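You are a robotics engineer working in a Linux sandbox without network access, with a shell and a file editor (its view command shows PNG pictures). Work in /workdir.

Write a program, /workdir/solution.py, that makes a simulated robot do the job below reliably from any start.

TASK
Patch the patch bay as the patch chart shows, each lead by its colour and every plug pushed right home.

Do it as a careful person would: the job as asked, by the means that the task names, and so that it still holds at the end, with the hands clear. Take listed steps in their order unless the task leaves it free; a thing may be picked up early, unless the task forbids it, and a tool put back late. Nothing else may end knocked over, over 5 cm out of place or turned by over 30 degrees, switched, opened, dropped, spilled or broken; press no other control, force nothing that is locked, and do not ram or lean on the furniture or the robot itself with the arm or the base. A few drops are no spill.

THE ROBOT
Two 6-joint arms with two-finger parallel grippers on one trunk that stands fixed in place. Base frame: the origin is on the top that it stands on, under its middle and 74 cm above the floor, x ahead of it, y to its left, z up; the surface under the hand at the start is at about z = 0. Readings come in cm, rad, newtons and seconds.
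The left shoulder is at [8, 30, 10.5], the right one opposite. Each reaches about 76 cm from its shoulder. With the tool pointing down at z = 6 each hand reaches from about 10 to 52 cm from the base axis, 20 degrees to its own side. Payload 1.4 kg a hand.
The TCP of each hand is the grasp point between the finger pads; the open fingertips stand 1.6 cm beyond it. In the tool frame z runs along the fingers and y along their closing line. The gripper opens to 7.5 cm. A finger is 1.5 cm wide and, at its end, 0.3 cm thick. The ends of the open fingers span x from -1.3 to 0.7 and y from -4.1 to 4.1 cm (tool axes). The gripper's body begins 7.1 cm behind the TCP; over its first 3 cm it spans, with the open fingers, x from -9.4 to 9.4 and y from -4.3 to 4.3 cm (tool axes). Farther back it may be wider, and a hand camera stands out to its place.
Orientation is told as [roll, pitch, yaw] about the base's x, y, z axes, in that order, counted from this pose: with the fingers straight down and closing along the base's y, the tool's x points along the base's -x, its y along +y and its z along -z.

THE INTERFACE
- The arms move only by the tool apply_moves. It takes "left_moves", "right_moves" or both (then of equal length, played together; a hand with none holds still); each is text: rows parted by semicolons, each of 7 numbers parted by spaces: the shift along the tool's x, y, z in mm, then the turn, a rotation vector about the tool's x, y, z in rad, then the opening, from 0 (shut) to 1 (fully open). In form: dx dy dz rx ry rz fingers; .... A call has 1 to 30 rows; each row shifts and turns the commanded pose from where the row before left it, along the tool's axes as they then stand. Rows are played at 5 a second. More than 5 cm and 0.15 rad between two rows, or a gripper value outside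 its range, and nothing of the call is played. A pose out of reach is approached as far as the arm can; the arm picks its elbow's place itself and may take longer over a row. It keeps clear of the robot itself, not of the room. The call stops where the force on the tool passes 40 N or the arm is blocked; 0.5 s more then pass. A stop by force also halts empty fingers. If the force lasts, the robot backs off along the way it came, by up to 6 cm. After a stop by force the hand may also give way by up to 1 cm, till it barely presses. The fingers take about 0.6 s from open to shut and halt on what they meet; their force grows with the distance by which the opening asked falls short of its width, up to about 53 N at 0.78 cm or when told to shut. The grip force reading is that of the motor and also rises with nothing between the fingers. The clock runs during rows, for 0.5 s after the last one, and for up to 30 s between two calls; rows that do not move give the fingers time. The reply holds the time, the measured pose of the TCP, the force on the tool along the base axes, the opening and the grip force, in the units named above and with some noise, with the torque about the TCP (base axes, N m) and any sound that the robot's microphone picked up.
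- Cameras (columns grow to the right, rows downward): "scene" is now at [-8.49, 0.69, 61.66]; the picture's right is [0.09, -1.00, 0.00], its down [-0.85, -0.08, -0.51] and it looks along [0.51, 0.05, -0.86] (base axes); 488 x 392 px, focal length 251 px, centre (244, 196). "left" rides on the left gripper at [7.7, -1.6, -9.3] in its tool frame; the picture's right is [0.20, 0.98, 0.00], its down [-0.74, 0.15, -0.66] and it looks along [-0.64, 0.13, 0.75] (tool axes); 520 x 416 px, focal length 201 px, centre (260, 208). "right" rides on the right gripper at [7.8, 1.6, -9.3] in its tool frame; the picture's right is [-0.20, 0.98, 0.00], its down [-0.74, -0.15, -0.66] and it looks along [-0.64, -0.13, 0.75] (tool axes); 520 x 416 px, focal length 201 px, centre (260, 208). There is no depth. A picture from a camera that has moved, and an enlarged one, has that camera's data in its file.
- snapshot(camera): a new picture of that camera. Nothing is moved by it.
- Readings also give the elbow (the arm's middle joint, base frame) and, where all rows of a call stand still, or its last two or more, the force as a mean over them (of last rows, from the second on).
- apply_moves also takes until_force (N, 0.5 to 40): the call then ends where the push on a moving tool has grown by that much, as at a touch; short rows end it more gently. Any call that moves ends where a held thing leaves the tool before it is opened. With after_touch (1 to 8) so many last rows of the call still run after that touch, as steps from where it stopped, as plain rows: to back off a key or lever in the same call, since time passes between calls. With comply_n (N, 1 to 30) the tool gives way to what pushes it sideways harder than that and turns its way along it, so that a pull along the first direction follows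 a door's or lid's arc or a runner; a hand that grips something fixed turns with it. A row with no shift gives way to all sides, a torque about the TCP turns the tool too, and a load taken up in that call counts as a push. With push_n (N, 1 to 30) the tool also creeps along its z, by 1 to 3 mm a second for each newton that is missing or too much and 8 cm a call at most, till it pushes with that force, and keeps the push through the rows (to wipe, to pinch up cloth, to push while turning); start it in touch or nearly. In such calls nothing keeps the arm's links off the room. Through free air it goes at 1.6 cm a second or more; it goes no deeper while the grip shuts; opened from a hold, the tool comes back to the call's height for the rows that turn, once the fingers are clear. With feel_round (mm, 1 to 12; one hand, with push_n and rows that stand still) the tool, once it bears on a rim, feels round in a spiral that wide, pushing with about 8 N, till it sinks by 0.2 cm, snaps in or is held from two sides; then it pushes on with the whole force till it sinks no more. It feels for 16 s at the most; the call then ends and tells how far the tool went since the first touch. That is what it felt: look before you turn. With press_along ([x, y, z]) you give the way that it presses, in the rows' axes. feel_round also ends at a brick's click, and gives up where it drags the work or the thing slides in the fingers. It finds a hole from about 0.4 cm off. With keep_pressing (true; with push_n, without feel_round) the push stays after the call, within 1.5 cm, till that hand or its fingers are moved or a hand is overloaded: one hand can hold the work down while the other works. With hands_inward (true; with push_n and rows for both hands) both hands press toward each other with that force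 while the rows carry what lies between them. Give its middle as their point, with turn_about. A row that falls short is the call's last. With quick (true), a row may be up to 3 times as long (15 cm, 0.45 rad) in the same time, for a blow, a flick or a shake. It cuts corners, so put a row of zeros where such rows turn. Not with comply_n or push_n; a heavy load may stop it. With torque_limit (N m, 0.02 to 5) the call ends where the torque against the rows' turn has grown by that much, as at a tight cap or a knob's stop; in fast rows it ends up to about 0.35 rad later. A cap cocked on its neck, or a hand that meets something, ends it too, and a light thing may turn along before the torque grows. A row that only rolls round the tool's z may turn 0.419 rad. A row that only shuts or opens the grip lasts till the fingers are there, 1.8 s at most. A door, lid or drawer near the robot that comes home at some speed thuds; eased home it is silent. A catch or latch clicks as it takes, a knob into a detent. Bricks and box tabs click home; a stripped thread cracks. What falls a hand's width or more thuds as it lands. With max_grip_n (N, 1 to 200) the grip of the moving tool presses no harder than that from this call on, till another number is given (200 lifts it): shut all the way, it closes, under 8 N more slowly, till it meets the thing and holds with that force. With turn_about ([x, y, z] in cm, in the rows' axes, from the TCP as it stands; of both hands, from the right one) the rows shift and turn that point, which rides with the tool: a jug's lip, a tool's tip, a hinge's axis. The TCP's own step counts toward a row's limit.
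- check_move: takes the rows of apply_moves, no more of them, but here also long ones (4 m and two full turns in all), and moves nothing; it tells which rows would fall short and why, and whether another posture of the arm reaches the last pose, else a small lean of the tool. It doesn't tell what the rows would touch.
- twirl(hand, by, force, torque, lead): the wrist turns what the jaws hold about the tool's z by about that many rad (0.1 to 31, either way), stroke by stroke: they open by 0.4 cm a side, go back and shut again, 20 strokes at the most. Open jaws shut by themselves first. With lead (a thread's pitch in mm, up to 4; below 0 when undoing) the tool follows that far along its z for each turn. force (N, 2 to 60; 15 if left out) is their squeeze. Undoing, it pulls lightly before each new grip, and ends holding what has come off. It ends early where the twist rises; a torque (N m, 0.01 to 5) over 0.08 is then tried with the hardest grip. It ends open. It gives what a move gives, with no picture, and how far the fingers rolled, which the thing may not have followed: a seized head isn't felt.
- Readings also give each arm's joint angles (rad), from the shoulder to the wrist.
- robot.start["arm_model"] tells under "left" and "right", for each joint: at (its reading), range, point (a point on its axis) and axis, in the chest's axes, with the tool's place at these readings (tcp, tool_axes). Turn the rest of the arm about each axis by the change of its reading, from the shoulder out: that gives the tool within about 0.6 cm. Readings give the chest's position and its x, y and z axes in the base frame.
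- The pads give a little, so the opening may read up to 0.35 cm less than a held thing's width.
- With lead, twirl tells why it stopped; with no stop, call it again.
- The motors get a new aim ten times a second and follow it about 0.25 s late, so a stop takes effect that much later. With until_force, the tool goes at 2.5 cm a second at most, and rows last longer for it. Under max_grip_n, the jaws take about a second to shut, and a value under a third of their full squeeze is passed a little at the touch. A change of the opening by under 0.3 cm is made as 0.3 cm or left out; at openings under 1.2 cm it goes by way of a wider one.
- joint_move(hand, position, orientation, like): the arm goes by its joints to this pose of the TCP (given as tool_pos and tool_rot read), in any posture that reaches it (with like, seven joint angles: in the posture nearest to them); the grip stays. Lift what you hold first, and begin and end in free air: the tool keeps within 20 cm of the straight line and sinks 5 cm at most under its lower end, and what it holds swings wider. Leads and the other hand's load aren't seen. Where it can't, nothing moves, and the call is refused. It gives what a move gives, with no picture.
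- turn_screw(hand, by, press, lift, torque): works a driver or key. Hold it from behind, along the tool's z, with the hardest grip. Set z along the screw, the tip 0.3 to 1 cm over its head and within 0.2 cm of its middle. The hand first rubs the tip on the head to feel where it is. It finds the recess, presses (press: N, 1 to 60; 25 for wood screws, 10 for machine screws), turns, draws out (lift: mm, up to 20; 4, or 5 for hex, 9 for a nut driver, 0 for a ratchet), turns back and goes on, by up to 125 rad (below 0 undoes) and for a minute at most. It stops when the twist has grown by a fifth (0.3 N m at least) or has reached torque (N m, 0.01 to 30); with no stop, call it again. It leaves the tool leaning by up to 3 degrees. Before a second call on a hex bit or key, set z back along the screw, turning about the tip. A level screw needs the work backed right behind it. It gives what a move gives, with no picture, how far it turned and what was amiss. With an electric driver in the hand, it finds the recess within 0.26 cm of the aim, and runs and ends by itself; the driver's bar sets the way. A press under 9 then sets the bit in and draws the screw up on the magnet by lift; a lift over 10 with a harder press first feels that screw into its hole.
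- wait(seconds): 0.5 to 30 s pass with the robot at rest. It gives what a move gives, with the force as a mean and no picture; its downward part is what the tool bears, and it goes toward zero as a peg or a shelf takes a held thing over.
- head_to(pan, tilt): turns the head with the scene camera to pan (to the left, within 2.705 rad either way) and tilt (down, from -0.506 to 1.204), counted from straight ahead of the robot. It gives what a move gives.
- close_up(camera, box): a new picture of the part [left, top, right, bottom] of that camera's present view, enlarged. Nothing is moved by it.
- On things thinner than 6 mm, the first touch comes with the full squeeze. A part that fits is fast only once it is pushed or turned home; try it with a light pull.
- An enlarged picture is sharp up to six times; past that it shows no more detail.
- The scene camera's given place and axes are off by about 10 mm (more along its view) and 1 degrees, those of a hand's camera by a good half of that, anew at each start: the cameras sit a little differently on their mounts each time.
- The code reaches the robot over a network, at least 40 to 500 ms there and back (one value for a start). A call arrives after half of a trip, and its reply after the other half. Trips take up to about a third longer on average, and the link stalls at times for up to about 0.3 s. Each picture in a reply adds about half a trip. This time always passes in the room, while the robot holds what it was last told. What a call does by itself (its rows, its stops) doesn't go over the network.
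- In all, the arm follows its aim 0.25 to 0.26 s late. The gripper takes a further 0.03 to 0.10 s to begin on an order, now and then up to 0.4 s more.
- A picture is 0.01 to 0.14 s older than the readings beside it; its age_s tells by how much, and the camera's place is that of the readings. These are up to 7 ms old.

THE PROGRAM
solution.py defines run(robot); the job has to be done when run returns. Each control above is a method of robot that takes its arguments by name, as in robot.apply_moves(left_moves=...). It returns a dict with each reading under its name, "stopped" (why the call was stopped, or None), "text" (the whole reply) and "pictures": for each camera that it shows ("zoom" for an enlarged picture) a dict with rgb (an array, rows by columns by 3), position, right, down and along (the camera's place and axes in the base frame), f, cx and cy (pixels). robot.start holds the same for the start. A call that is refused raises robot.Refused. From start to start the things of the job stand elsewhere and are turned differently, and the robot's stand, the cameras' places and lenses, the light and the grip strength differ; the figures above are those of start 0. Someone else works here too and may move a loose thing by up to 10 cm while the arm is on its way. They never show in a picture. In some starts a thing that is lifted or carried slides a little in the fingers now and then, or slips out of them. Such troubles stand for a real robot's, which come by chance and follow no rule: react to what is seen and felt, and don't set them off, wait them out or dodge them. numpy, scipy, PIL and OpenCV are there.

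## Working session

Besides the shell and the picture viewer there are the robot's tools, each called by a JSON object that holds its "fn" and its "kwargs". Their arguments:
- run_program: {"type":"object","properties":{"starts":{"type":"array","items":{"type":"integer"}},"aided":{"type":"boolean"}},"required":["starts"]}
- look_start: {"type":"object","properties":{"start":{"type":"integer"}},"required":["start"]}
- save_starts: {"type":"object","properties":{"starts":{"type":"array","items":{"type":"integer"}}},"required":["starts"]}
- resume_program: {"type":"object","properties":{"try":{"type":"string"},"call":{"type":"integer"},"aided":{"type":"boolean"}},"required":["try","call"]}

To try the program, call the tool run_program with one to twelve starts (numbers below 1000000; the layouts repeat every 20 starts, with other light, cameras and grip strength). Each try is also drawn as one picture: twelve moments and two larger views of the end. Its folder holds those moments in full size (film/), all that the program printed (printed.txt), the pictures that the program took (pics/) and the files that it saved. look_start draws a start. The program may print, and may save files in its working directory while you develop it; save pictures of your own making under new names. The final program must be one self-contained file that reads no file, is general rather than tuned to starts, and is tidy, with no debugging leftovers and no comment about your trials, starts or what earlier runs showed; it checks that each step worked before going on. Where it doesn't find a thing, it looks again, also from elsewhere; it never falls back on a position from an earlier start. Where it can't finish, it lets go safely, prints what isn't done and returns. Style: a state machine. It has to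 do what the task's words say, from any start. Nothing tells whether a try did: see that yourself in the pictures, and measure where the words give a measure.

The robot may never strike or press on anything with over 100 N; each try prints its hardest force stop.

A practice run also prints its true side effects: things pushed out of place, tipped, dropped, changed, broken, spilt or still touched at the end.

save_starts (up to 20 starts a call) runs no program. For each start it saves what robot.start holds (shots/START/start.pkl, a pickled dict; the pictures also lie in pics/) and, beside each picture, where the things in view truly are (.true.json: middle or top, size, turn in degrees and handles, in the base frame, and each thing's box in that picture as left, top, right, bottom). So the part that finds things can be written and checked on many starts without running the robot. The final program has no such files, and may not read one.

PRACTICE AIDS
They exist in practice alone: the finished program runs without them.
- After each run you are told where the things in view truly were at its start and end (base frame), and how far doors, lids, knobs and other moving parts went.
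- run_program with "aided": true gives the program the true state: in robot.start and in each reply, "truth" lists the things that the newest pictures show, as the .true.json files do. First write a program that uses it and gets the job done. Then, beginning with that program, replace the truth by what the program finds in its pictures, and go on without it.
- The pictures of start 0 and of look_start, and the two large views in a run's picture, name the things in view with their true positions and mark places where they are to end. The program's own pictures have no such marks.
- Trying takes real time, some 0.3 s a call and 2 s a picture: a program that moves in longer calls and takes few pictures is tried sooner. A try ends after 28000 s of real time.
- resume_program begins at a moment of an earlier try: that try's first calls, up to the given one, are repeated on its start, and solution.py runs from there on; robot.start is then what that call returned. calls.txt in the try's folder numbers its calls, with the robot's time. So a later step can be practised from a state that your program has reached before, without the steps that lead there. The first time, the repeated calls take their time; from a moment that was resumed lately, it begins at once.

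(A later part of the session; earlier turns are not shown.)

```bash
cd /workdir && cat src/g_plan.py
```

```text
# ---------------------------------------------------------------- planning

PIN_GAP, BARREL_GAP, TIGHT_GAP, LOOKING_GAP, WIDE_GAP, LETTING_GAP = 2.2, 2.8, 2.0, 3.5, 6.0, 2.5
PIN_GRIP = TIP - 0.45                  # where along a plug the TCP stands to take its pin
HOLD = np.array([0.2, 0.0, 0.7])       # the barrel's middle in the hand that plugs it in
HOLD_ANGLE = 30                        # between that hand's fingers and the plug, in degrees
CABLE = 32.0                           # how far a plug has to go to draw all of its lead along
HELD = Plug(HOLD, np.array([np.sin(np.radians(HOLD_ANGLE)), 0, np.cos(np.radians(HOLD_ANGLE))]), 1.0)
BOARD_HALF = 19.5                      # half the width of the chart's board
TETHER = 21.0                          # how far a plug can be taken from its lead's other one
TAUT = 27.0                            # how far it can be before the lead is strained
HANG_Z = 33.0                          # the height from which a lead hangs free
DRAG = 28.0                            # how far its upper plug is then taken aside on the way down
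SPAN = 18.0                            # how far behind that the lower one comes to lie
WHIMS = 5000                           # the most choices that one decision has
# Balls that the robot keeps its hands out of: the arms' feet and the mast.
TRUNK = np.array([(2.9, y, 3.7, 9.8) for y in (30, -30)] + [(0, 0, z, 4.5) for z in range(4, 45, 4)])
Grasp = namedtuple('Grasp', 'cost side pose gap')
Meeting = namedtuple('Meeting', 'give yaw')


@functools.lru_cache(maxsize=None)
def finger_balls(gap):
    """Balls (x, y, z, radius) that fill the two fingers, in the tool's axes."""
    balls = []
    for depth in (0.2, 1.0, 2.0, 3.2, 4.5, 6.0, 7.5):
        radius = min(0.15 + 0.12 * depth, 1.0)
        for x in np.linspace(radius - 0.5 - 0.87 * depth, 0.7 - radius, 2 + int(0.6 * depth)):
            balls += [(x, y * (gap / 2 + radius), FINGER_END - depth, radius) for y in (-1, 1)]
    return np.array(balls)


@functools.lru_cache(maxsize=None)
def body_balls(side):
    """The same for the gripper's rail, its motor and its camera."""
    rail = [(x, y, -8.4, 1.3) for x in (-8.1, -5, -2, 1) for y in (-4.3, -1.5, 1.5, 4.3)]
    return np.array(rail + [(-4.4, 0, -12.5, 4.0), (5, -side, -11.5, 1.2), (8.6, -1.7 * side, -10.3, 2.4)])


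def plug_balls(plug):
    places = [(TIP - 0.3, PIN_RADIUS), (3.0, PIN_RADIUS), (2.0, PIN_RADIUS)]
    places += [(along, BARREL_RADIUS) for along in (1.0, 0.0, -1.0)]
    return np.array([(*(plug.centre + along * plug.axis), radius) for along, radius in places])


def moved_balls(balls, pose):
    return np.column_stack([pose.p + balls[:, :3] @ pose.R.T, balls[:, 3]])


def lowest(balls):
    return (balls[:, 2] - balls[:, 3]).min()


def apart(balls, others):
    return (np.linalg.norm(balls[:, None, :3] - others[:, :3], axis=-1) - balls[:, 3:] - others[:, 3]).min()


def rod(a, b):
    return np.column_stack([np.linspace(a, b, 10), np.full(10, 4.0)])


class Figure:
    """Balls that fill an arm whose tool is at a pose."""

    def __init__(self, side, pose, gap, held=None):
        joints = links(side, joints_for(side, pose))[0]
        ends, shoulder = finger_balls(round(gap, 1)), SHOULDER * [1, side, 1]
        self.ends = moved_balls(ends if held is None else np.vstack([ends, plug_balls(held)]), pose)
        self.body = np.vstack([moved_balls(body_balls(side), pose), np.column_stack([joints, (6.0, 4.8, 3.5, 3.0)])])
        self.upper_arm = rod(shoulder + SHOULDER_OFFSET * unit((joints[1] - shoulder) * [1, 1, 0]), joints[0])
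        self.whole = np.vstack([self.ends, self.body, self.upper_arm, rod(*joints[:2])])
        # The robot guards its own limbs against a coarser shape of the hand.
        self.guard = moved_balls(np.array([(7.8, -2.1 * side, -11.2, 2.3), (-3.0, 0, -5.3, 7.4)]), pose)

    def apart(self, other):
        return apart(self.whole, other.whole) - 2.0


class Room:
    """What the hands have to keep clear of."""

    def __init__(self, arms):
        self.arms = arms
        self.bay = self.board = Pose(np.array([200.0, 0, 0]), np.eye(3))
        self.edges = []        # of the table, where the walls are
        self.seated = {}       # colour by jack, as (row, column)
        self.loose = []        # (colour, plug)
        self.whims = np.zeros(WHIMS)

    def vary(self, setbacks):
        """Draws small costs for the choices to come, so that what has failed isn't repeated exactly."""
        self.whims = np.random.default_rng(int(2 * setbacks)).normal(0, min(0.2 * setbacks, 0.45), WHIMS)

    def mouth(self, jack):
        return self.bay.p + self.bay.R @ JACKS[jack]

    def from_bay(self, points):
        beyond = np.abs((points - self.bay.p) @ self.bay.R)[..., :2] - BAY_HALF
        beyond = np.concatenate([beyond, points[..., 2:] - PANEL_Z - 0.1], axis=-1)
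        return np.linalg.norm(np.maximum(beyond, 0), axis=-1) + np.minimum(beyond.max(axis=-1), 0)

    def catch(self, plug):
        """Where a lead that runs straight back from this plug meets the bay, and how far it is under it."""
        line = plug.centre * [1, 1, 0] - np.arange(2, 17.5, 0.5)[:, None] * heading(bearing(plug.axis))
        distances = self.from_bay(line + UP)
        return line[np.argmax(distances <= max(distances.min(), 0))], 0.5 * np.sum(distances < 0.5)

    def space(self, balls):
        """The least distance of these balls from the bay, its plugs, the chart's board and the walls."""
        points = balls[:, :3]
        distances = [self.from_bay(points)] + [np.sign(a) * (a + b * points[:, 0] - points[:, 1]) for a, b in self.edges]
        behind, along, _ = ((points - self.board.p) @ self.board.R).T
        distances.append(np.maximum(-behind, np.abs(along) - BOARD_HALF))
        for jack in self.seated:
            away = points - self.mouth(jack)
            away[:, 2] -= np.clip(away[:, 2], 0, 3.2)
            distances.append(np.linalg.norm(away, axis=1) - BARREL_RADIUS)
        return (np.min(distances, axis=0) - balls[:, 3]).min()

    def clearance(self, side, pose, gap, held=None, floor=-9.0, alone=False):
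        """How near the arm comes to anything; fingers and a held plug may go down to `floor`.

        `alone` leaves out the other arm, which will be elsewhere by then.
        """
        arm = Figure(side, pose, gap, held)
        return min(apart(arm.guard, np.vstack([arm.upper_arm, TRUNK])), self.space(arm.ends), lowest(arm.ends) - floor,
                   self.space(arm.body) - 0.4, lowest(arm.body) - 2.0,
                   np.inf if alone else arm.apart(self.figure(-side)))

    def figure(self, side):
        arm = self.arms[side]
        return Figure(side, arm.pose, arm.gap, arm.load)

    def awkwardness(self, spots, others):
        """A cost for plugs to lie at these spots: near the bay, a shoulder or other plugs, or far out."""
        costs = np.maximum(7 - self.from_bay(spots), 0) + 0.2 * np.maximum(np.abs(spots[:, 1]) - 18, 0)
        costs += np.maximum(21 - np.hypot(spots[:, 0] - SHOULDER[0], np.abs(spots[:, 1]) - SHOULDER[1]), 0)
        for other in others:
            costs += np.maximum(6 - np.linalg.norm(spots - other.centre - other.axis, axis=1), 0)
        return costs

    def others(self, plug):
        """The loose plugs but that one."""
        return [other for _, other in self.loose if np.linalg.norm(other.centre - plug.centre) > 1.2]

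    def crowding(self, pose, gap, others):
        """How near the fingers come to other plugs."""
        return min((apart(moved_balls(finger_balls(round(gap, 1)), pose), plug_balls(other)) for other in others), default=np.inf)


def sweep(side, a, b, step=3.0):
    """Poses along the line from a to b that turn the tool the way its joints can go."""
    qa, qb = joints_for(side, a), joints_for(side, b)
    count = int(np.ceil(max(np.abs(qb - qa).max() / 0.11, np.linalg.norm(b.p - a.p) / step,
                            np.linalg.norm(rotvec(a.R.T @ b.R)) / 0.11, 1)))
    poses = []
    for share in np.arange(1, count) / count:
        arc = links(side, qa + share * (qb - qa))[1]
        line = eased(side, Pose(a.p + share * (b.p - a.p), arc.R))
        poses.append(line if leeway(joints_for(side, line)) > 0 else arc)
    return poses + [b]


def routes(room, arm, start, goal, alone=False):
    """Ways to a pose that go up, across and down: the clear ones from the lowest up, then the nearly clear ones."""
    def clearance(pose):
        return room.clearance(side, pose, max(arm.gap, arm.opening * STROKE), arm.load, 1.0, alone)

    side = arm.side
    wanted, tight = min(1.5, clearance(start) - 0.2, clearance(goal) - 0.2), []
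    for level in (0, 7, 9, 11, 13, 15.5, 18, 21, 25):
        if 0 < level < min(start.p[2], goal.p[2]):
            continue
        up, down = (eased(side, shifted(pose, UP * (level - pose.p[2]))) if level > pose.p[2] else pose
                    for pose in (start, goal))
        across = sweep(side, up, down)
        poses = sweep(side, start, up) * (up is not start) + across + sweep(side, down, goal) * (down is not goal)
        least = min(clearance(pose) for pose in poses)
        if least >= wanted and clearance(across[len(across) // 2]) >= min(1.5, wanted + 1):
            yield poses
        else:
            tight.append((0.02 * level - least, poses))
    yield from (poses for _, poses in sorted(tight, key=lambda way: way[0]))


def in_step(ways):
    """Ways for both hands, one of them held back so that they stay apart and don't strain the lead between them."""
    ways = {arm: [arm.pose, *poses] for arm, poses in ways.items()}
    figures = [[Figure(arm.side, pose, 1.3, arm.load) for pose in poses] for arm, poses in ways.items()]
    rears = [[rear(placed(arm.load, pose)) for pose in poses] for arm, poses in ways.items()]
    counts = np.array([len(poses) for poses in ways.values()])

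    def beats(delay):
        delays = np.maximum([delay, -delay], 0)
        return np.clip(np.arange(1, (counts + delays).max())[:, None] - delays, 0, counts - 1)

    def merit(delay):
        return min(min(figures[0][i].apart(figures[1][j]), TAUT - np.linalg.norm(rears[0][i] - rears[1][j]), 3)
                   for i, j in beats(delay)) - 0.02 * abs(delay)

    best = beats(max(range(1 - counts[0], counts[1]), key=merit))
    return {arm: [poses[k] for k in order] for (arm, poses), order in zip(ways.items(), best.T)}


def parked(side):
    """Where an arm is out of the scene camera's way. Its elbow then stands out behind, so it mustn't swing."""
    return Pose(np.array([26.0, 30.0 * side, 32.0]), tool_axes(0, 65))


def ready(side):
    """Where an arm goes into and out of its parked pose."""
    return Pose(np.array([29.0, 28.0 * side, 20.0]), tool_axes(0, 20))


def across_plug(plug, along, ahead, pitch, roll):
    """The tool's pose with the fingertips just past a lying plug's axis, `along` cm from the barrel's middle.

    The camera is on the pin's side if `ahead` is 1, and on the cable's side if it is -1.
    """
    x = ahead * plug.axis
    z = unit(x * x[2] - UP)
    axes = turn(np.radians(roll) * x) @ np.column_stack([x, np.cross(z, x), z]) @ turn([0, -np.radians(pitch), 0])
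    pose = Pose(plug.centre + along * plug.axis - 0.9 * axes[:, 2], axes)
    return shifted(pose, UP * max(-0.1 - lowest(moved_balls(finger_balls(0.6), pose)), 0))


def best_grasp(room, plug, sides, by_pin, least=0.2):
    """The best way to take a lying plug by its pin, or else by its barrel; None if there is none."""
    if by_pin:
        ways = itertools.product([PIN_GAP], [PIN_GRIP], [1], (0, 6, -6, -12), (0, 10, -10, 20, -20))
    else:
        ways = itertools.product((BARREL_GAP, TIGHT_GAP), [0.3], (1, -1), range(-30, 31, 15), (0, 17, -17))
    others, found = room.others(plug), []
    for whim, (gap, *way) in zip(room.whims, ways):
        pose = across_plug(plug, *way)
        above = shifted(pose, -2.5 * pose.R[:, 2])
        for side in sides:
            free = min(leeway(joints_for(side, pose)), leeway(joints_for(side, above)))
            if free < 0.04:
                continue
            clear = min(room.clearance(side, pose, gap), room.clearance(side, above, gap) + 0.4, room.crowding(pose, gap, others) + 0.5)
            # The fingertips may graze the bay's wall to get in behind a barrel.
            if not by_pin and room.from_bay(pose.p) < 3:
                clear += 0.8
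            if clear > least:
                cost = (0.03 * (abs(way[2]) + abs(way[3])) + 0.4 * (gap == TIGHT_GAP) - 4 * min(free, 0.25)
                        - 1.5 * min(clear, 1.6) + 0.02 * flat_distance(pose.p, SHOULDER * [1, side, 1]) + 0.5 * whim)
                found.append(Grasp(cost, side, pose, gap))
    return min(found, key=lambda grasp: grasp.cost, default=None)


def way_out(room, side, start, held, catch):
    """Poses that draw all of a lead out from where it is caught under the bay.

    The pull is steep: that takes the bay's weight off the cable, where a flat one would drag the bay along.
    """
    plug, best = placed(held, start), (-np.inf, [start])
    for whim, (swing, rise) in zip(room.whims, itertools.product(range(-75, 76, 15), (0.8, 1.2, 1.8, 2.6))):
        way = heading(bearing(plug.axis) + swing)
        outward = room.from_bay(catch + 5 * way + UP) - room.from_bay(catch + UP)
        path, end = [start], catch + (CABLE + 4) * unit(way + rise * UP)
        for pose in steps(start, shifted(start, end - plug.centre), 1.8, 1):
            pose = eased(side, Pose(pose.p, about_z(np.clip(swing, -5 * len(path), 5 * len(path))) @ start.R))
            if (leeway(joints_for(side, pose)) < 0.04 or pose.p[0] < 8
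                    or room.clearance(side, pose, 1.3, held) < min(0.4 * len(path), 1.5)):
                break
            path.append(pose)
        merit = np.linalg.norm(path[-1].p - catch) - 0.02 * abs(swing) - abs(rise - 1.5) + 0.8 * outward + 3 * whim
        best = max(best, (merit, path), key=lambda item: item[0])
    return best[1]


def resting_pose(room, side, pose, held, pickers, anchor, reach):
    """Where a hand can lay its plug down so that one of the pickers can take its pin; None if nowhere."""
    now = placed(held, pose)
    others = room.others(now)
    spots = np.mgrid[16:42:2.0, -36:37:2.0, 0.7:1].reshape(3, -1).T
    costs = 0.1 * np.linalg.norm(spots - now.centre, axis=1) + room.awkwardness(spots, others) + room.whims[:len(spots)]
    costs += 0.8 * np.maximum(np.linalg.norm((spots - anchor)[:, :2], axis=1) - reach, 0)
    turns = sorted(range(-170, 180, 20), key=abs)
    ways = sorted((cost + 0.008 * abs(a), k, a) for k, cost in enumerate(costs) if cost < costs.min() + 6 for a in turns)
    slope = np.degrees(np.arctan2(held.axis[2], abs(held.axis[0]))) * np.sign(held.axis[0])
    for _, k, angle in ways[:3000]:
        lying = Plug(spots[k], heading(bearing(now.axis) + angle), 1.0)
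        pick = across_plug(lying, PIN_GRIP, 1, 0, 0)
        if not any(leeway(joints_for(s, pick)) > 0.2 and room.clearance(s, pick, PIN_GAP, alone=True) > 3 for s in pickers):
            continue
        for pitch in sorted(range(-30, 31, 10), key=lambda a: abs(a + slope))[:3]:
            axes = tool_axes(bearing(-np.sign(held.axis[0]) * lying.axis), pitch)
            lay = Pose(lying.centre - axes @ held.centre, axes)
            lay = shifted(lay, UP * (0.25 - lowest(moved_balls(np.vstack([finger_balls(1.3), plug_balls(held)]), lay))))
            if (min(leeway(joints_for(side, shifted(lay, UP * z))) for z in (0, 2.5)) > 0.06
                    and room.clearance(side, lay, BARREL_GAP, held) > 1 and room.crowding(lay, BARREL_GAP, others) > 0.5):
                return lay
    return None


def barrel_hold(plug, yaw, angle=HOLD_ANGLE):
    """The pose in which a hand that comes along a bearing holds an upright plug for plugging it in."""
    level = unit(heading(yaw) - plug.axis * (heading(yaw) @ plug.axis))
    cos, sin = np.cos(np.radians(angle)), np.sin(np.radians(angle))
    x, z = sin * plug.axis - cos * level, cos * plug.axis + sin * level
    axes = np.column_stack([x, np.cross(z, x), z])
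    return Pose(plug.centre - axes @ HOLD, axes)


def stand_off(hold, distance):
    """A pose from which the open fingers come sideways onto an upright barrel."""
    return shifted(hold, distance * hold.R @ unit([0.77, 0, -0.64]))


def backed_off(pose):
    return shifted(pose, pose.R @ [1.0, 0, -7.0])


def meeting(room, side, held, end, tethered):
    """Where a hand that holds a pin offers the plug, and along which bearing the other hand comes.

    The cable, whose other plug is at `end`, should neither be slack enough to loop round nor lean toward the taker.
    """
    lean = np.degrees(np.arctan2(held.axis[2], held.axis[0]))
    places = itertools.product(range(14, 31, 2), range(-15, 16, 3), (12, 13.5, 15, 17, 19), (0, -12, 12), (85, 70, 55))
    ways = []
    for whim, (x, y, z, swing, across) in zip(room.whims, places):
        place, yaw = np.array([x, y, z], float), swing + across * side
        distance = flat_distance(place, end)
        cost = (0.3 * z + 0.06 * abs(x - 21) + 0.04 * abs(swing) + 0.015 * (85 - across) + whim
                + 1.8 * max(0.42 - heading(yaw) @ heading(bearing(end - place)), 0))
        if tethered:
            cost += 0.5 * max(distance - TETHER + 3, 0) + 0.1 * max(TETHER - 6 - distance, 0) + 0.02 * abs(y)
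        else:
            cost += 0.15 * max(SPAN - distance, 0) + 0.03 * abs(y - 6 * side) + 0.2 * max(9 - room.from_bay(place * [1, 1, 0]), 0)
        ways.append((cost, place, swing, yaw))
    for _, place, swing, yaw in sorted(ways, key=lambda way: way[0]):
        give = Pose(place, tool_axes(swing - 90 * side, 75 - lean))
        hold = barrel_hold(placed(held, give), yaw)
        poses = [(side, give), (side, backed_off(give)), (-side, hold), (-side, stand_off(hold, 5))]
        if all(leeway(joints_for(s, pose)) > 0.15 and room.clearance(s, pose, LOOKING_GAP, alone=True) > 1.8 for s, pose in poses):
            return Meeting(give, yaw)
    raise Setback('there is no room to hand the plug over')


def laying_stops(room, arm, spot, away, pickers):
    """Poses in which a hand hangs its lead `away` from a spot, has let it down, and has dragged it there; and their cost."""
    def fits(pose, least=1.8):
        return leeway(joints_for(arm.side, pose)) > 0.05 * least and room.clearance(arm.side, pose, 1.3, arm.load) > least

    def poses(place, yaws, pitches):
        turns = (tool_axes(-arm.side * yaw, pitch) for pitch in pitches for yaw in yaws)
        return filter(fits, (Pose(place - axes @ HOLD, axes) for axes in turns))

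    def cost(end):
        """A cable that leans toward its loose plug lets that lie flat; but the other hand needs room there."""
        figure = Figure(arm.side, end, 1.3, arm.load)
        return placed(arm.load, end).axis @ away + 0.4 * max(2.5 - min(figure.apart(picker) for picker in pickers), 0)

    for hang in itertools.islice(poses(spot * [1, 1, 0] + DRAG * away + HANG_Z * UP, (70, 85, 55), (50, 60)), 1):
        lows = list(poses(spot + 0.45 * DRAG * away, (30, 55, 80), (15, 30)))
        for end in sorted(poses(spot, (15, 40, 65, 90), (0, 15, 30, 45)), key=cost)[:2] if lows else ():
            low = min(lows, key=lambda pose: sum(np.sum(rotvec(pose.R.T @ other.R) ** 2) for other in (hang, end)))
            if all(fits(pose, 0.8) for a, b in ((arm.pose, hang), (hang, low), (low, end)) for pose in sweep(arm.side, a, b)[::-2]):
                return cost(end), (hang, low, end)
    return np.inf, None


def drawing_way(room, arm, others):
    """Where a hand goes to lay its lead out for the other hand, and how the loose plug will then lie."""
    side, grid = arm.side, np.mgrid[12:33:2.0, -27:28:3.0, 45:136:15].reshape(3, -1).T
    spots, aways = grid * [1, 1, 0] + BARREL_RADIUS * UP, heading(-side * grid[:, 2])
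    hoisted = np.linspace(arm.pose.p * [1, 1, 0] + UP, spots + DRAG * aways, 8)
    track = np.vstack([hoisted[2:], np.linspace(hoisted[-1], spots, 12)])
    # The lead has come from the front, and still hangs a little to that side.
    ends = [spots + (SPAN + more) * aways + [1.5, 0, 0] for more in (0, -3, 3)]
    costs = (0.25 * sum(room.awkwardness(places, others) for places in ends) + 0.12 * np.maximum(12 - room.from_bay(ends[0]), 0)
             + 0.5 * np.maximum(4.5 - room.from_bay(track).min(axis=0), 0) + 0.01 * np.abs(grid[:, 2] - 90)
             + 0.03 * np.linalg.norm(hoisted[-1] - hoisted[0], axis=1) + room.whims[:len(spots)])
    best = (np.inf,)
    for k in np.argsort(costs)[:400]:
        if costs[k] > best[0]:
            break
        plugs = [Plug(places[k], about_z(swing) @ aways[k], 0.0) for places, swing in zip(ends, (0, 25, -25))]
        picks = [across_plug(plug, PIN_GRIP, 1, 0, 0) for plug in plugs]
        costs[k] += sum(leeway(joints_for(-side, pick)) < 0.05 or room.clearance(-side, pick, PIN_GAP, alone=True) < 1 for pick in picks)
        if costs[k] < best[0]:
            cost, stops = laying_stops(room, arm, spots[k] + 6.4 * UP, aways[k], [Figure(-side, pick, PIN_GAP) for pick in picks])
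            best = min(best, (costs[k] + cost, stops, plugs[0]), key=lambda way: way[0])
    if best[0] == np.inf:
        raise Setback('there is no room to lay the lead out')
    return best[1:]


def waiting_pose(room, arm, poses):
    """Where a hand waits with a lead's second pin while the other takes the first plug to these poses."""
    other = room.arms[-arm.side]
    figures = [Figure(other.side, pose, LETTING_GAP, other.load) for pose in poses]
    rears = np.array([rear(placed(other.load, pose)) for pose in poses])
    ways = [(0.0, arm.pose)]
    for angle, distance, z, pitch in itertools.product(range(75, 181, 15), range(14, 31, 2), (12, 15, 18), (0, 25, 50)):
        place = rears[-1] * [1, 1, 0] + distance * heading(arm.side * angle) + z * UP
        ways.append((0.015 * abs(angle - 120) + 0.01 * abs(pitch - 25) + 0.1 * abs(z - 13),
                     Pose(place, tool_axes(arm.side * (angle - 180), pitch))))
    spans = [np.linalg.norm(rear(placed(arm.load, pose)) - rears, axis=1).max() for _, pose in ways]
    for k in np.argsort([cost + 0.25 * abs(span - TETHER + 2) for (cost, _), span in zip(ways, spans)]):
        pose = ways[k][1]
        if (spans[k] < TETHER + 2 and leeway(joints_for(arm.side, pose)) > 0.1
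                and room.clearance(arm.side, pose, PIN_GAP, arm.load, 6.0, alone=True) > 2
                and all(figure.apart(Figure(arm.side, pose, PIN_GAP, arm.load)) > 3 for figure in figures)):
            return pose
    raise Setback('there is no room for both hands')


def over_jack(panel, jack, held, yaw, height):
    """The tool's pose that has the held plug square to the panel, its tip at a height over a jack."""
    level = unit(UP - held.axis * held.axis[2])
    across = heading(yaw) @ panel.R.T
    axes = (np.column_stack([-panel.R[:, 2], across, np.cross(across, panel.R[:, 2])])
            @ np.array([held.axis, level, np.cross(held.axis, level)]))
    return Pose(panel.p + panel.R @ (JACKS[jack] + height * UP) - axes @ (held.centre + TIP * held.axis), axes)


def plugging_way(room, arm, jack, held=HELD):
    """How well a hand reaches and sees a jack, and the bearing, counted on the bay, along which it does."""
    mouth = room.mouth(jack)
    empty = np.array([room.mouth(other) for other in np.ndindex(2, 6) if other not in room.seated])

    def merit(yaw):
        home, over, high = (over_jack(room.bay, jack, held, yaw, height) for height in (-PIN_LENGTH, 0.7, 4.0))
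        free = min(leeway(joints_for(arm.side, pose)) for pose in (home, high))
        view = arm.lens.placed(over)
        sight = np.linspace(mouth, view.eye, 12)[2:8]
        unhidden = min((flat_distance(point, room.mouth(other)) for point in sight for other in room.seated), default=2.0)
        return (10 * min(free, 0.35) - 10 * (free < 0.04) + 2 * min(room.clearance(arm.side, home, LETTING_GAP, alone=True), 1.2)
                + 0.25 * min(view.shows(empty, 20).sum(), 7) + 1.5 * min(unhidden, 1.6) - 0.01 * abs(yaw + 15 * arm.side)
                + 0.7 * room.whims[yaw])

    return max((merit(yaw), yaw) for yaw in range(-55, 56, 5))
```

```bash
cd /workdir && cat src/h_eyes.py src/d_bay.py
```

```text
# ---------------------------------------------------------------- looking

HEAD_TILT = 0.95
DOTS_Z, BOARD_LEAN = 13.5, 0.45                     # the height of the chart's lower dots, and its board's lean in rad
ALL_ROUND = heading(np.arange(0, 360, 7.5))
FINGER_TIP = np.array([0.45, 0.12, FINGER_END])     # the corner that the camera sees, beyond half the gap


def level_pose(pose):
    return Pose(np.array([*pose.p[:2], PANEL_Z]), about_z(bearing(pose.R[:, 0])))


def fan(axis, about, degrees):
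    return turn(np.radians(degrees)[:, None] * about) @ axis


class Head:
    """The scene camera, set level by the bay's panel."""

    def __init__(self, link, tilt):
        self.link = link
        link.robot.head_to(pan=0.0, tilt=tilt)
        picture = link.picture('scene')
        self.tone = white_balance(picture)
        self.lens = View(picture, self.tone)
        self.shift, self.rotation = np.zeros(3), np.eye(3)

    def look(self, points=None, margin=0, pixels=None):
        if points is not None:
            pixels = self.lens.project(points)
        box = None if pixels is None else zoom_box(self.lens, pixels, margin)
        return View(self.link.picture('scene', box), self.tone).move(self.shift, self.rotation)

    def look_at_bay(self, bay):
        corners = np.array([[x, y, 0] for x in (-9, 9) for y in (-16, 16)])
        return self.look(bay.p + corners @ bay.R.T)

    def find_bay(self, print_, patches, last=None):
        """The panel's pose and the view that shows it."""
        for anew in (last is None, True):
            if anew:
                poses = [Pose(np.array([32, 0, PANEL_Z]), about_z(a)) for a in range(-45, 46, 3)]
                last = search_panel(self.look(), print_, poses, 16)[0]
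            view = self.look_at_bay(last)
            poses = [Pose(last.p, about_z(a) @ last.R) for a in (-3, 0, 3)]
            panel, worth = locate_panel(view, print_, poses, 6, (2, 0.03), patches)
            note('scene bay', panel.p, round(bearing(panel.R[:, 0]), 1), round(worth, 1))  #DBG
            if worth > 6:
                return panel, view
        raise Setback("the bay isn't in view")

    def set_level(self, panel):
        self.rotation = turn_onto(panel.R[:, 2], UP)
        middle = self.lens.eye + self.rotation @ (panel.p - self.lens.eye)
        self.shift = UP * (PANEL_Z - middle[2])
        self.lens.move(self.shift, self.rotation)
        return level_pose(Pose(middle, self.rotation @ panel.R))

    def read_chart(self):
        """The chart, and the pose of its board, which leans back."""
        middle = chart_middle(self.lens)
        for half in (70, 95, 55):
            view = self.look(pixels=[middle + [15, 0]], margin=np.array([half, 1]))
            found = read_chart(view)
            if found:
                dots = view.on_plane(found[1][1], DOTS_Z * UP)
                return found[0], Pose(dots.mean(axis=0), about_z(bearing(dots[0] - dots[-1]) - 90) @ turn([0, BOARD_LEAN, 0]))
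        raise Setback("the chart can't be read")


def lying_plugs(view, room, colour, near=None, reach=np.inf):
    """Plugs of a colour that lie on the table, in a view."""
    def hidden(points):
        """Whether the line of sight to these points passes through a hand that holds a plug, a plugged-in plug or the bay."""
        behind, sights = np.zeros(len(points), bool), unit(points - view.eye)
        for side, arm in room.arms.items():
            if arm.load is not None:
                for ball in np.vstack([room.figure(side).body, plug_balls(placed(arm.load, arm.pose)) + [0, 0, 0, 1.2]]):
                    behind |= np.linalg.norm(np.cross(sights, ball[:3] - view.eye), axis=1) < 0.9 * ball[3]
        for z in (*np.arange(1.0, 11.1), PANEL_Z):
            on_way = points + (view.eye - points) * ((z - points[:, 2:]) / (view.eye[2] - points[:, 2:]))
            behind |= (z <= PANEL_Z) & (room.from_bay(on_way * [1, 1, 0] + UP) < -0.6)
            for jack, plugged in room.seated.items():
                if plugged == colour and z > PANEL_Z:
                    behind |= np.linalg.norm((on_way - room.mouth(jack))[:, :2], axis=1) < 1.4
        return behind

    def allowed(points):
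        fits = (room.from_bay(points) > -0.05) & (points[:, 0] > 4) & (points[:, 0] < 54)
        return fits & (np.linalg.norm((points - middle)[:, :2], axis=1) < reach) & ~hidden(points)

    middle = np.array([*(room.bay.p if near is None else near)[:2], BARREL_RADIUS])
    return best_apart(find_plugs(view, colour, middle, UP, ALL_ROUND, allowed))


def best_apart(plugs):
    """The plugs by their score, without those that repeat a better one."""
    kept = []
    for plug in sorted(plugs, key=lambda plug: -plug.score):
        if all(flat_distance(plug.centre, other.centre) > 1.3 for other in kept):
            kept.append(plug)
    return kept


def calibrate(arm):
    """Finds where the hand's camera really sits, by where it shows the fingertips at two openings."""
    views, tips = [], []
    for gap in (STROKE, 2.5):
        arm.grip(gap)
        views.append(arm.look([FINGER_TIP * [1, 0, 1]], 5.0))
        tips.append([FINGER_TIP * [1, y, 1] + [0, y * arm.gap / 2, 0] for y in (-1, 1)])
    down = unit(views[0].project(FINGER_TIP - [0.5, 0, 1]) - views[0].project(FINGER_TIP))
    seen = [(view, tip, pixel) for view, other, pair in zip(views, views[::-1], tips)
            for tip, pixel in zip(pair, finger_tips(view, other, down))]
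    mark(views[1], 'fingers', points=[p for _, _, p in seen])  #DBG
    if len(seen) < 4:
        return False
    fit = least_squares(lambda x: np.concatenate([view.project(tip - x) - pixel for view, tip, pixel in seen]),
                        np.zeros(3), loss='soft_l1')
    note('mount', arm.hand, fit.x, fit.fun)  #DBG
    if np.abs(fit.fun).max() > 5 or np.linalg.norm(fit.x) > 2.5:
        return False
    arm.mount = arm.mount + fit.x
    return True


def rest_height(axes):
    """How high the barrel's middle is when a plug with that axis rests on its barrel or on its tip."""
    return np.maximum(BARREL_RADIUS + BARREL_HALF * np.abs(axes[..., 2]), PIN_RADIUS - TIP * axes[..., 2])


def match_lying(view, colour, guess, reach):
    """The pose of a plug near a guess in a close view. Its cable may hold its rear up."""
    def unlikely(centres, axes):
        return 0.02 * (centres[:, 2] - rest_height(axes)) ** 2 + 0.05 * np.abs(axes[:, 2]) + 0.2 * np.maximum(axes[:, 2], 0)

    level = fan(heading(bearing(guess.axis)), UP, np.arange(-42, 43, 6))
    found = find_plugs(view, colour, guess.centre, UP, np.vstack([level, unit(level - 0.35 * UP), -level]),
                       lambda points: np.linalg.norm(points - guess.centre, axis=1) < reach, 0.15, 0.3)
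    like, fits = view.likeness(colour), []
    for rough, slope, ahead, lift in itertools.product(found[:2], (0, 0.2, 0.5), (0, 0.5), (-0.3, 0.7)):
        axis = unit(heading(bearing(rough.axis)) - slope * UP)
        centre = view.on_plane(view.project(rough.centre + ahead * rough.axis), UP * (rest_height(axis) + lift))
        if rough.score > 0.6 * found[0].score:
            fits.append(match_plug(view, like, Plug(centre, axis, 0.0), unlikely))
    best = max(fits, key=lambda plug: plug.score - 0.03 * flat_distance(plug.centre, guess.centre), default=None)
    note('lying', [round(p.score, 2) for p in fits], best and (best.centre, best.axis))  #DBG
    mark(view, 'lying', [best] if best else [], guess=guess, colour=colour)  #DBG
    if best is None or best.score < 0.4:
        return None
    return best._replace(centre=np.array([*best.centre[:2], rest_height(best.axis)]))


def sight_lying(arm, colour, guess):
    """A lying plug's pose from a hand's close look."""
    expected = within(guess, arm.pose)
    return match_lying(arm.look([expected.centre + 1.2 * expected.axis], 4.2).placed(arm.pose), colour, guess, 2.4)


def match_offered(view, colour, guess, reach):
    """The pose of an upright plug within `reach` of a guess, in a close view; None if none shows clearly."""
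    def unlikely(centres, axes):
        """The outline hardly tells how the plug leans toward the camera, so that is kept near the guess."""
        return 0.04 * np.sum((centres - guess.centre) ** 2, axis=1) / reach ** 2 + 1 - axes @ guess.axis + 1.5 * ((axes - guess.axis) @ sight) ** 2

    like, sight = view.likeness(colour, upright=True), unit(guess.centre - view.eye)
    aside = unit(np.cross(sight, guess.axis))
    grid = np.mgrid[-reach:reach:0.15, -reach:reach:0.3, -12:13:6].reshape(3, -1).T
    centres, axes = guess.centre + grid[:, :2] @ [aside, np.cross(aside, sight)], fan(guess.axis, sight, grid[:, 2])
    logs = cv2.GaussianBlur(view.logs, (0, 0), 0.09 * view.f / np.linalg.norm(guess.centre - view.eye))
    worths = contour_worths(view, like, logs, centres, axes, 0.18) - unlikely(centres, axes)
    starts, fits = [], []
    for k in np.argsort(-worths):
        if len(starts) < 4 and all(np.linalg.norm(centres[k] - other.centre) > 0.7 for other in starts):
            starts.append(Plug(centres[k], axes[k], 0.0))
    for start in starts:
        rough = match_plug(view, like, start, unlikely)
        fit = fit_plug(view, like, rough, (0.8, 0.03), (0.2, 0.12, 0.08))
        fits.append(fit._replace(score=0.7 * rough.score + 0.3 * fit.score))
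    best = max(fits, key=lambda plug: plug.score)
    note('sight', [round(p.score, 2) for p in fits], best.centre - guess.centre, best.axis)  #DBG
    mark(view, 'offer', [best], guess=guess, colour=colour, reach=reach)  #DBG
    return best if best.score > 0.66 else None


def sight_offered(arm, colour, guess, reach):
    """The pose of the plug that the other hand holds up, from a hand's close look."""
    expected = within(guess, arm.pose)
    view = arm.look([expected.centre + 1.2 * expected.axis], reach + 3.0)
    return match_offered(view.placed(arm.pose), colour, guess, reach)


class Held:
    """The plug in the hand that plugs it in, in that tool's axes, as its camera shows it."""

    def __init__(self, arm, colour, plug):
        self.arm, self.colour, self.plug, self.views = arm, colour, plug, []
        self.seen = False      # whether the last look showed it

    @property
    def root(self):
        return self.plug.centre + BARREL_HALF * self.plug.axis

    @property
    def tip(self):
        return self.plug.centre + TIP * self.plug.axis

    def follow(self, view):
        """Finds the barrel's front again, which may have moved in the fingers."""
        like = view.likeness(self.colour, upright=True)
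        guesses = [self.plug._replace(centre=self.plug.centre + d * self.plug.axis) for d in (0, -0.5, 0.5, -1.0, 1.0)]
        fits = [fit_plug(view, like, guesses[0], (0.3, 0.03), (0.25, 0.12, 0.08), True)]
        if fits[0].score < 0.85:
            fits += [fit_plug(view, like, guess, (0.4, 0.08), held=True) for guess in guesses]
        fit = max(fits, key=lambda plug: plug.score)
        self.seen = fit.score > 0.45
        if not self.seen:
            mark(view, 'lost', [fit], guess=self.plug, colour=self.colour); note('follow lost', fit.score)  #DBG
            return
        shift = fit.centre + BARREL_HALF * fit.axis - self.root
        moved = np.linalg.norm(np.cross(shift, unit(self.root - view.eye))) > 0.08
        note('follow', round(fit.score, 2), shift, 'MOVED' * int(moved))  #DBG
        if moved:
            self.plug, self.views = fit, []

    def measure(self):
        """Looks closely at the plug while its tip is in free air."""
        if not 0.9 < self.arm.gap < 1.6:
            raise Setback(f'the {self.colour} plug has left the fingers')
        view = self.arm.look([self.root + 0.9 * self.plug.axis], 2.6)
        self.follow(view)
        if not self.seen:
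            return
        self.views.append(view)
        like = view.likeness(self.colour, upright=True)
        plug = fit_plug(view, like, self.plug, (0.5, 0.03), (0.12, 0.08), True)
        plug = aim_at_tip(self.views, plug, 0.11)
        plug = fit_plug(view, like, plug, (0.5, 0.003), (0.08,), True)
        self.plug = aim_at_tip(self.views, plug, 0.03)
        mark(view, 'held', [self.plug], colour=self.colour)  #DBG
        note('held', self.plug.centre, np.degrees([np.arctan2(*self.plug.axis[[0, 2]]), self.plug.axis[1]]), 'tip', self.tip, round(self.plug.score, 2))  #DBG


class Target:
    """A jack as the plugging hand's camera shows it.

    The hand is turned a few degrees from its readings; `skew` is that turn, found by the level panel.
    """

    def __init__(self, arm, room, print_, jack):
        self.arm, self.room, self.print_, self.jack = arm, room, print_, jack
        self.panel, self.skew = room.bay, np.eye(3)

    @property
    def mouth(self):
        return self.panel.p + self.panel.R @ JACKS[self.jack]

    @property
    def hand(self):
        pose = self.arm.pose
        return Pose(pose.p, self.skew @ pose.R)

    def offset(self, point):
        """Where a point of the tool is, from the jack's mouth."""
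        return self.hand.p + self.hand.R @ point - self.mouth

    def depth(self, plug):
        """How deep a held plug is in the jack, by where the camera's line to the barrel's rim passes over it."""
        eye = self.offset(self.arm.lens.eye + self.arm.mount)
        rim = self.offset(plug.centre + BARREL_HALF * plug.axis) + BARREL_RADIUS * heading(bearing(eye))
        return PIN_LENGTH - eye[2] + (eye[2] - rim[2]) * (np.hypot(*eye[:2]) - BARREL_RADIUS) / flat_distance(rim, eye)

    def pose(self, plug, yaw, height, aside=0.0):
        """The pose to ask of the arm for the plug's tip to stand at that height over the jack."""
        pose = over_jack(self.panel, self.jack, plug, yaw, height)
        return Pose(pose.p + aside, self.skew.T @ pose.R)

    def adopt(self, panel, hand):
        upright = turn_onto(panel.R[:, 2], UP)
        self.skew = upright @ self.skew
        self.panel = Pose(hand.p + upright @ (panel.p - hand.p), upright @ panel.R)

    def search(self):
        """Finds the panel in the whole picture, though the bay may have been moved. Tells whether it did."""
        hand = self.hand
        view = self.arm.look().placed(hand)
        found = []
        for reach, yaws in ((3, (-4, 0, 4)), (13, range(-20, 21, 5))):
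            turns = [turn(np.radians(angles)) for angles in itertools.product((-4, 0, 4), (-4, 0, 4), yaws)]
            poses = [Pose(hand.p + Q @ (self.panel.p - hand.p), Q @ self.panel.R) for Q in turns]
            found.append(locate_panel(view, self.print_, poses, reach, (1.0, 0.06)))
            best = max(found, key=lambda fit: fit[1])[0]
            found += [fit_panel(view, self.print_, JACK_PATCHES + LABEL_PATCHES, shifted(best, y * best.R[:, 1]), (1, 0.03))
                      for y in (-8, -4, 4, 8)]
            found.sort(key=lambda fit: -fit[1])
            panel, worth = found[0]
            rival = max([w for other, w in found if np.linalg.norm(other.p - panel.p) > 2], default=0)
            note('search', reach, round(worth, 1), round(rival, 1), panel.p - self.panel.p, np.degrees(rotvec(panel.R @ self.panel.R.T)))  #DBG
            if worth > 4.5 and worth > rival + 0.8:
                mark(view, 'panel', panel=panel)  #DBG
                self.adopt(panel, hand)
                return True
        mark(view, 'nopanel', panel=panel)  #DBG
        return False

    def look(self, held=None):
        """A look at the jack and a plug at it. Tells whether the panel is about where it was thought to be."""
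        hand = self.hand
        inward = self.panel.p + self.panel.R @ (JACKS[self.jack] * [0, 0.7, 0])
        spots = (np.array([self.mouth, inward]) - hand.p) @ hand.R
        close = self.arm.look([*spots, HOLD + HELD.axis], 3.0)
        if held is not None:
            held.follow(close)
        patches = JACK_PATCHES + LABEL_PATCHES
        fits = [fit_panel(close.placed(hand), self.print_, patches, self.panel, (0.5, 0.015))]
        if fits[0][1] < 4:
            fits.append(fit_panel(self.arm.look().placed(hand), self.print_, patches, self.panel, (0.5, 0.015)))
        panel, worth = max(fits, key=lambda fit: fit[1])
        shift = np.linalg.norm(panel.p + panel.R @ JACKS[self.jack] - self.mouth)
        found = worth > 1.4 and shift < 0.3 * worth
        if found:
            self.adopt(panel, hand)
        mark(close.placed(self.hand), 'jack', [placed(held.plug, self.hand)] if held else [], self.panel, self.mouth, colour=held and held.colour)  #DBG
        note('jack', found, round(worth, 1), round(shift, 2), *(('tip', self.offset(held.tip), 'root', self.offset(held.root)) if held else ()), 'skew', np.degrees(rotvec(self.skew)))  #DBG
        return found


# ---------------------------------------------------------------- the bay

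PRINT_HALF, PRINT_SCALE = np.array([7.5, 14.5]), 16
# Patches of the panel that are matched one by one, as (x, y, half height, half width): jacks, then labels.
JACK_PATCHES = [(x, y, 1.0, 1.0) for x, y, _ in JACKS.reshape(-1, 3)]
LABEL_PATCHES = [(x + 2.0 * np.sign(x), y, 0.875, 1.875) for x, y, _ in JACKS.reshape(-1, 3)]


def plane_points(half, scale):
    """The points of a plane that the pixels of its top view show: rows run along -x, columns along -y."""
    x, y = (h - (np.arange(round(2 * h * scale)) + 0.5) / scale for h in half)
    return np.dstack([*np.meshgrid(x, y, indexing='ij'), np.zeros((len(x), len(y)))])


def top_view(view, image, pose, half, scale):
    """An image resampled on a plane, and where the picture covers it."""
    points = pose.p + plane_points(half, scale) @ pose.R.T
    return sample(image, view.project(points)), view.shows(points)


def blank_print():
    """A stand-in for the panel's print: a light plate with dark jacks."""
    points = plane_points(PRINT_HALF, PRINT_SCALE)
    away = np.linalg.norm(points[:, :, None] - JACKS.reshape(-1, 3), axis=-1).min(axis=-1)
    outside = np.any(np.abs(points[..., :2]) > BAY_HALF - [0, 0.9], axis=-1)
    return cv2.GaussianBlur((-0.8 * (away < 0.62) - 1.0 * (away < 0.35) - 0.8 * outside).astype(np.float32), (0, 0), 1)


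def detail(image, scale):
    """The marks of a top view, without its shading, at four pixels a cm."""
    marks = np.clip(image - cv2.GaussianBlur(image, (0, 0), 0.9 * scale), -0.5, 0.15)
    marks = cv2.GaussianBlur(marks, (0, 0), 0.2 * scale) - cv2.GaussianBlur(marks, (0, 0), 0.9 * scale)
    return cv2.resize(marks, None, fx=4 / scale, fy=4 / scale, interpolation=cv2.INTER_AREA)


def search_panel(view, print_, poses, reach):
    """Rough poses of the panel, best first: each given pose, shifted in its plane to where it fits."""
    wanted = detail(print_, PRINT_SCALE)
    found = []
    for pose in poses:
        flat, covered = top_view(view, view.grey, pose, PRINT_HALF + reach, 8)
        fit = cv2.matchTemplate(detail(flat, 8) * covered[::2, ::2], wanted, cv2.TM_CCORR)
        shift = reach - np.array(np.unravel_index(fit.argmax(), fit.shape)) / 4
        found.append((fit.max(), Pose(pose.p + pose.R[:, :2] @ shift, pose.R)))
    return [pose for _, pose in sorted(found, key=lambda item: -item[0])]


def match_patches(view, print_, patches, pose, reach):
    """Points of the panel, the pixels that show them and how well they match."""
    flat, covered = top_view(view, view.grey, pose, PRINT_HALF + reach, PRINT_SCALE)
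    slack = round(reach * PRINT_SCALE)
    points, seen, worths = [], [], []
    for x, y, *half in patches:
        top, left = np.round((PRINT_HALF - [x, y] - half) * PRINT_SCALE).astype(int)
        rows, columns = np.round(2 * np.array(half) * PRINT_SCALE).astype(int)
        window = np.s_[top:top + rows + 2 * slack, left:left + columns + 2 * slack]
        if covered[window].mean() < 0.85:
            continue
        fit = cv2.matchTemplate(flat[window], print_[top:top + rows, left:left + columns], cv2.TM_CCOEFF_NORMED)
        i, j = np.unravel_index(fit.argmax(), fit.shape)
        if fit[i, j] > 0.55 and 0 < min(i, j) and max(i, j) < 2 * slack:
            fine = [0.5 * (a - c) / (a - 2 * b + c - 1e-9) for a, b, c in (fit[i - 1:i + 2, j], fit[i, j - 1:j + 2])]
            points.append([x, y, 0])
            seen.append([*([x, y] + (slack - np.add((i, j), fine)) / PRINT_SCALE), 0])
            worths.append(fit[i, j])
    seen = pose.p + np.reshape(seen, (-1, 3)) @ pose.R.T
    return np.reshape(points, (-1, 3)), view.project(seen), np.array(worths)


def fit_panel(view, print_, patches, guess, doubt):
    """The panel's pose and the summed worth of the patches that agree with it."""
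    def pose(x):
        return Pose(guess.p + x[:3], turn(x[3:]) @ guess.R)

    def misses(x):
        return view.project(pose(x).p + points @ pose(x).R.T) - pixels

    def residuals(x):
        return np.r_[(2.5 * weights * np.arctan(misses(x) / noise)).ravel(), x / np.repeat(doubt, 3)]

    x = np.zeros(6)
    for reach in (1.25, 0.75, 0.375, 0.375):
        points, pixels, worths = match_patches(view, print_, patches, pose(x), reach)
        if len(points) < 2:
            return guess, 0.0
        weights = ramp(worths, 0.4, 0.85)[:, None]
        scale = view.f / np.linalg.norm(pose(x).p + points @ pose(x).R.T - view.eye, axis=1, keepdims=True)
        for noise in (0.5 * reach * scale, 0.16 * reach * scale):
            x = least_squares(residuals, x, x_scale=np.repeat([1, 0.05], 3), max_nfev=20).x
    agree = np.linalg.norm(misses(x) / scale, axis=1) < 0.08
    return pose(x), float(worths[agree].sum())


def locate_panel(view, print_, poses, reach, doubt, patches=JACK_PATCHES + LABEL_PATCHES):
    fits = [fit_panel(view, print_, patches, guess, doubt) for guess in search_panel(view, print_, poses, reach)[:3]]
    return max(fits, key=lambda fit: fit[1])
```

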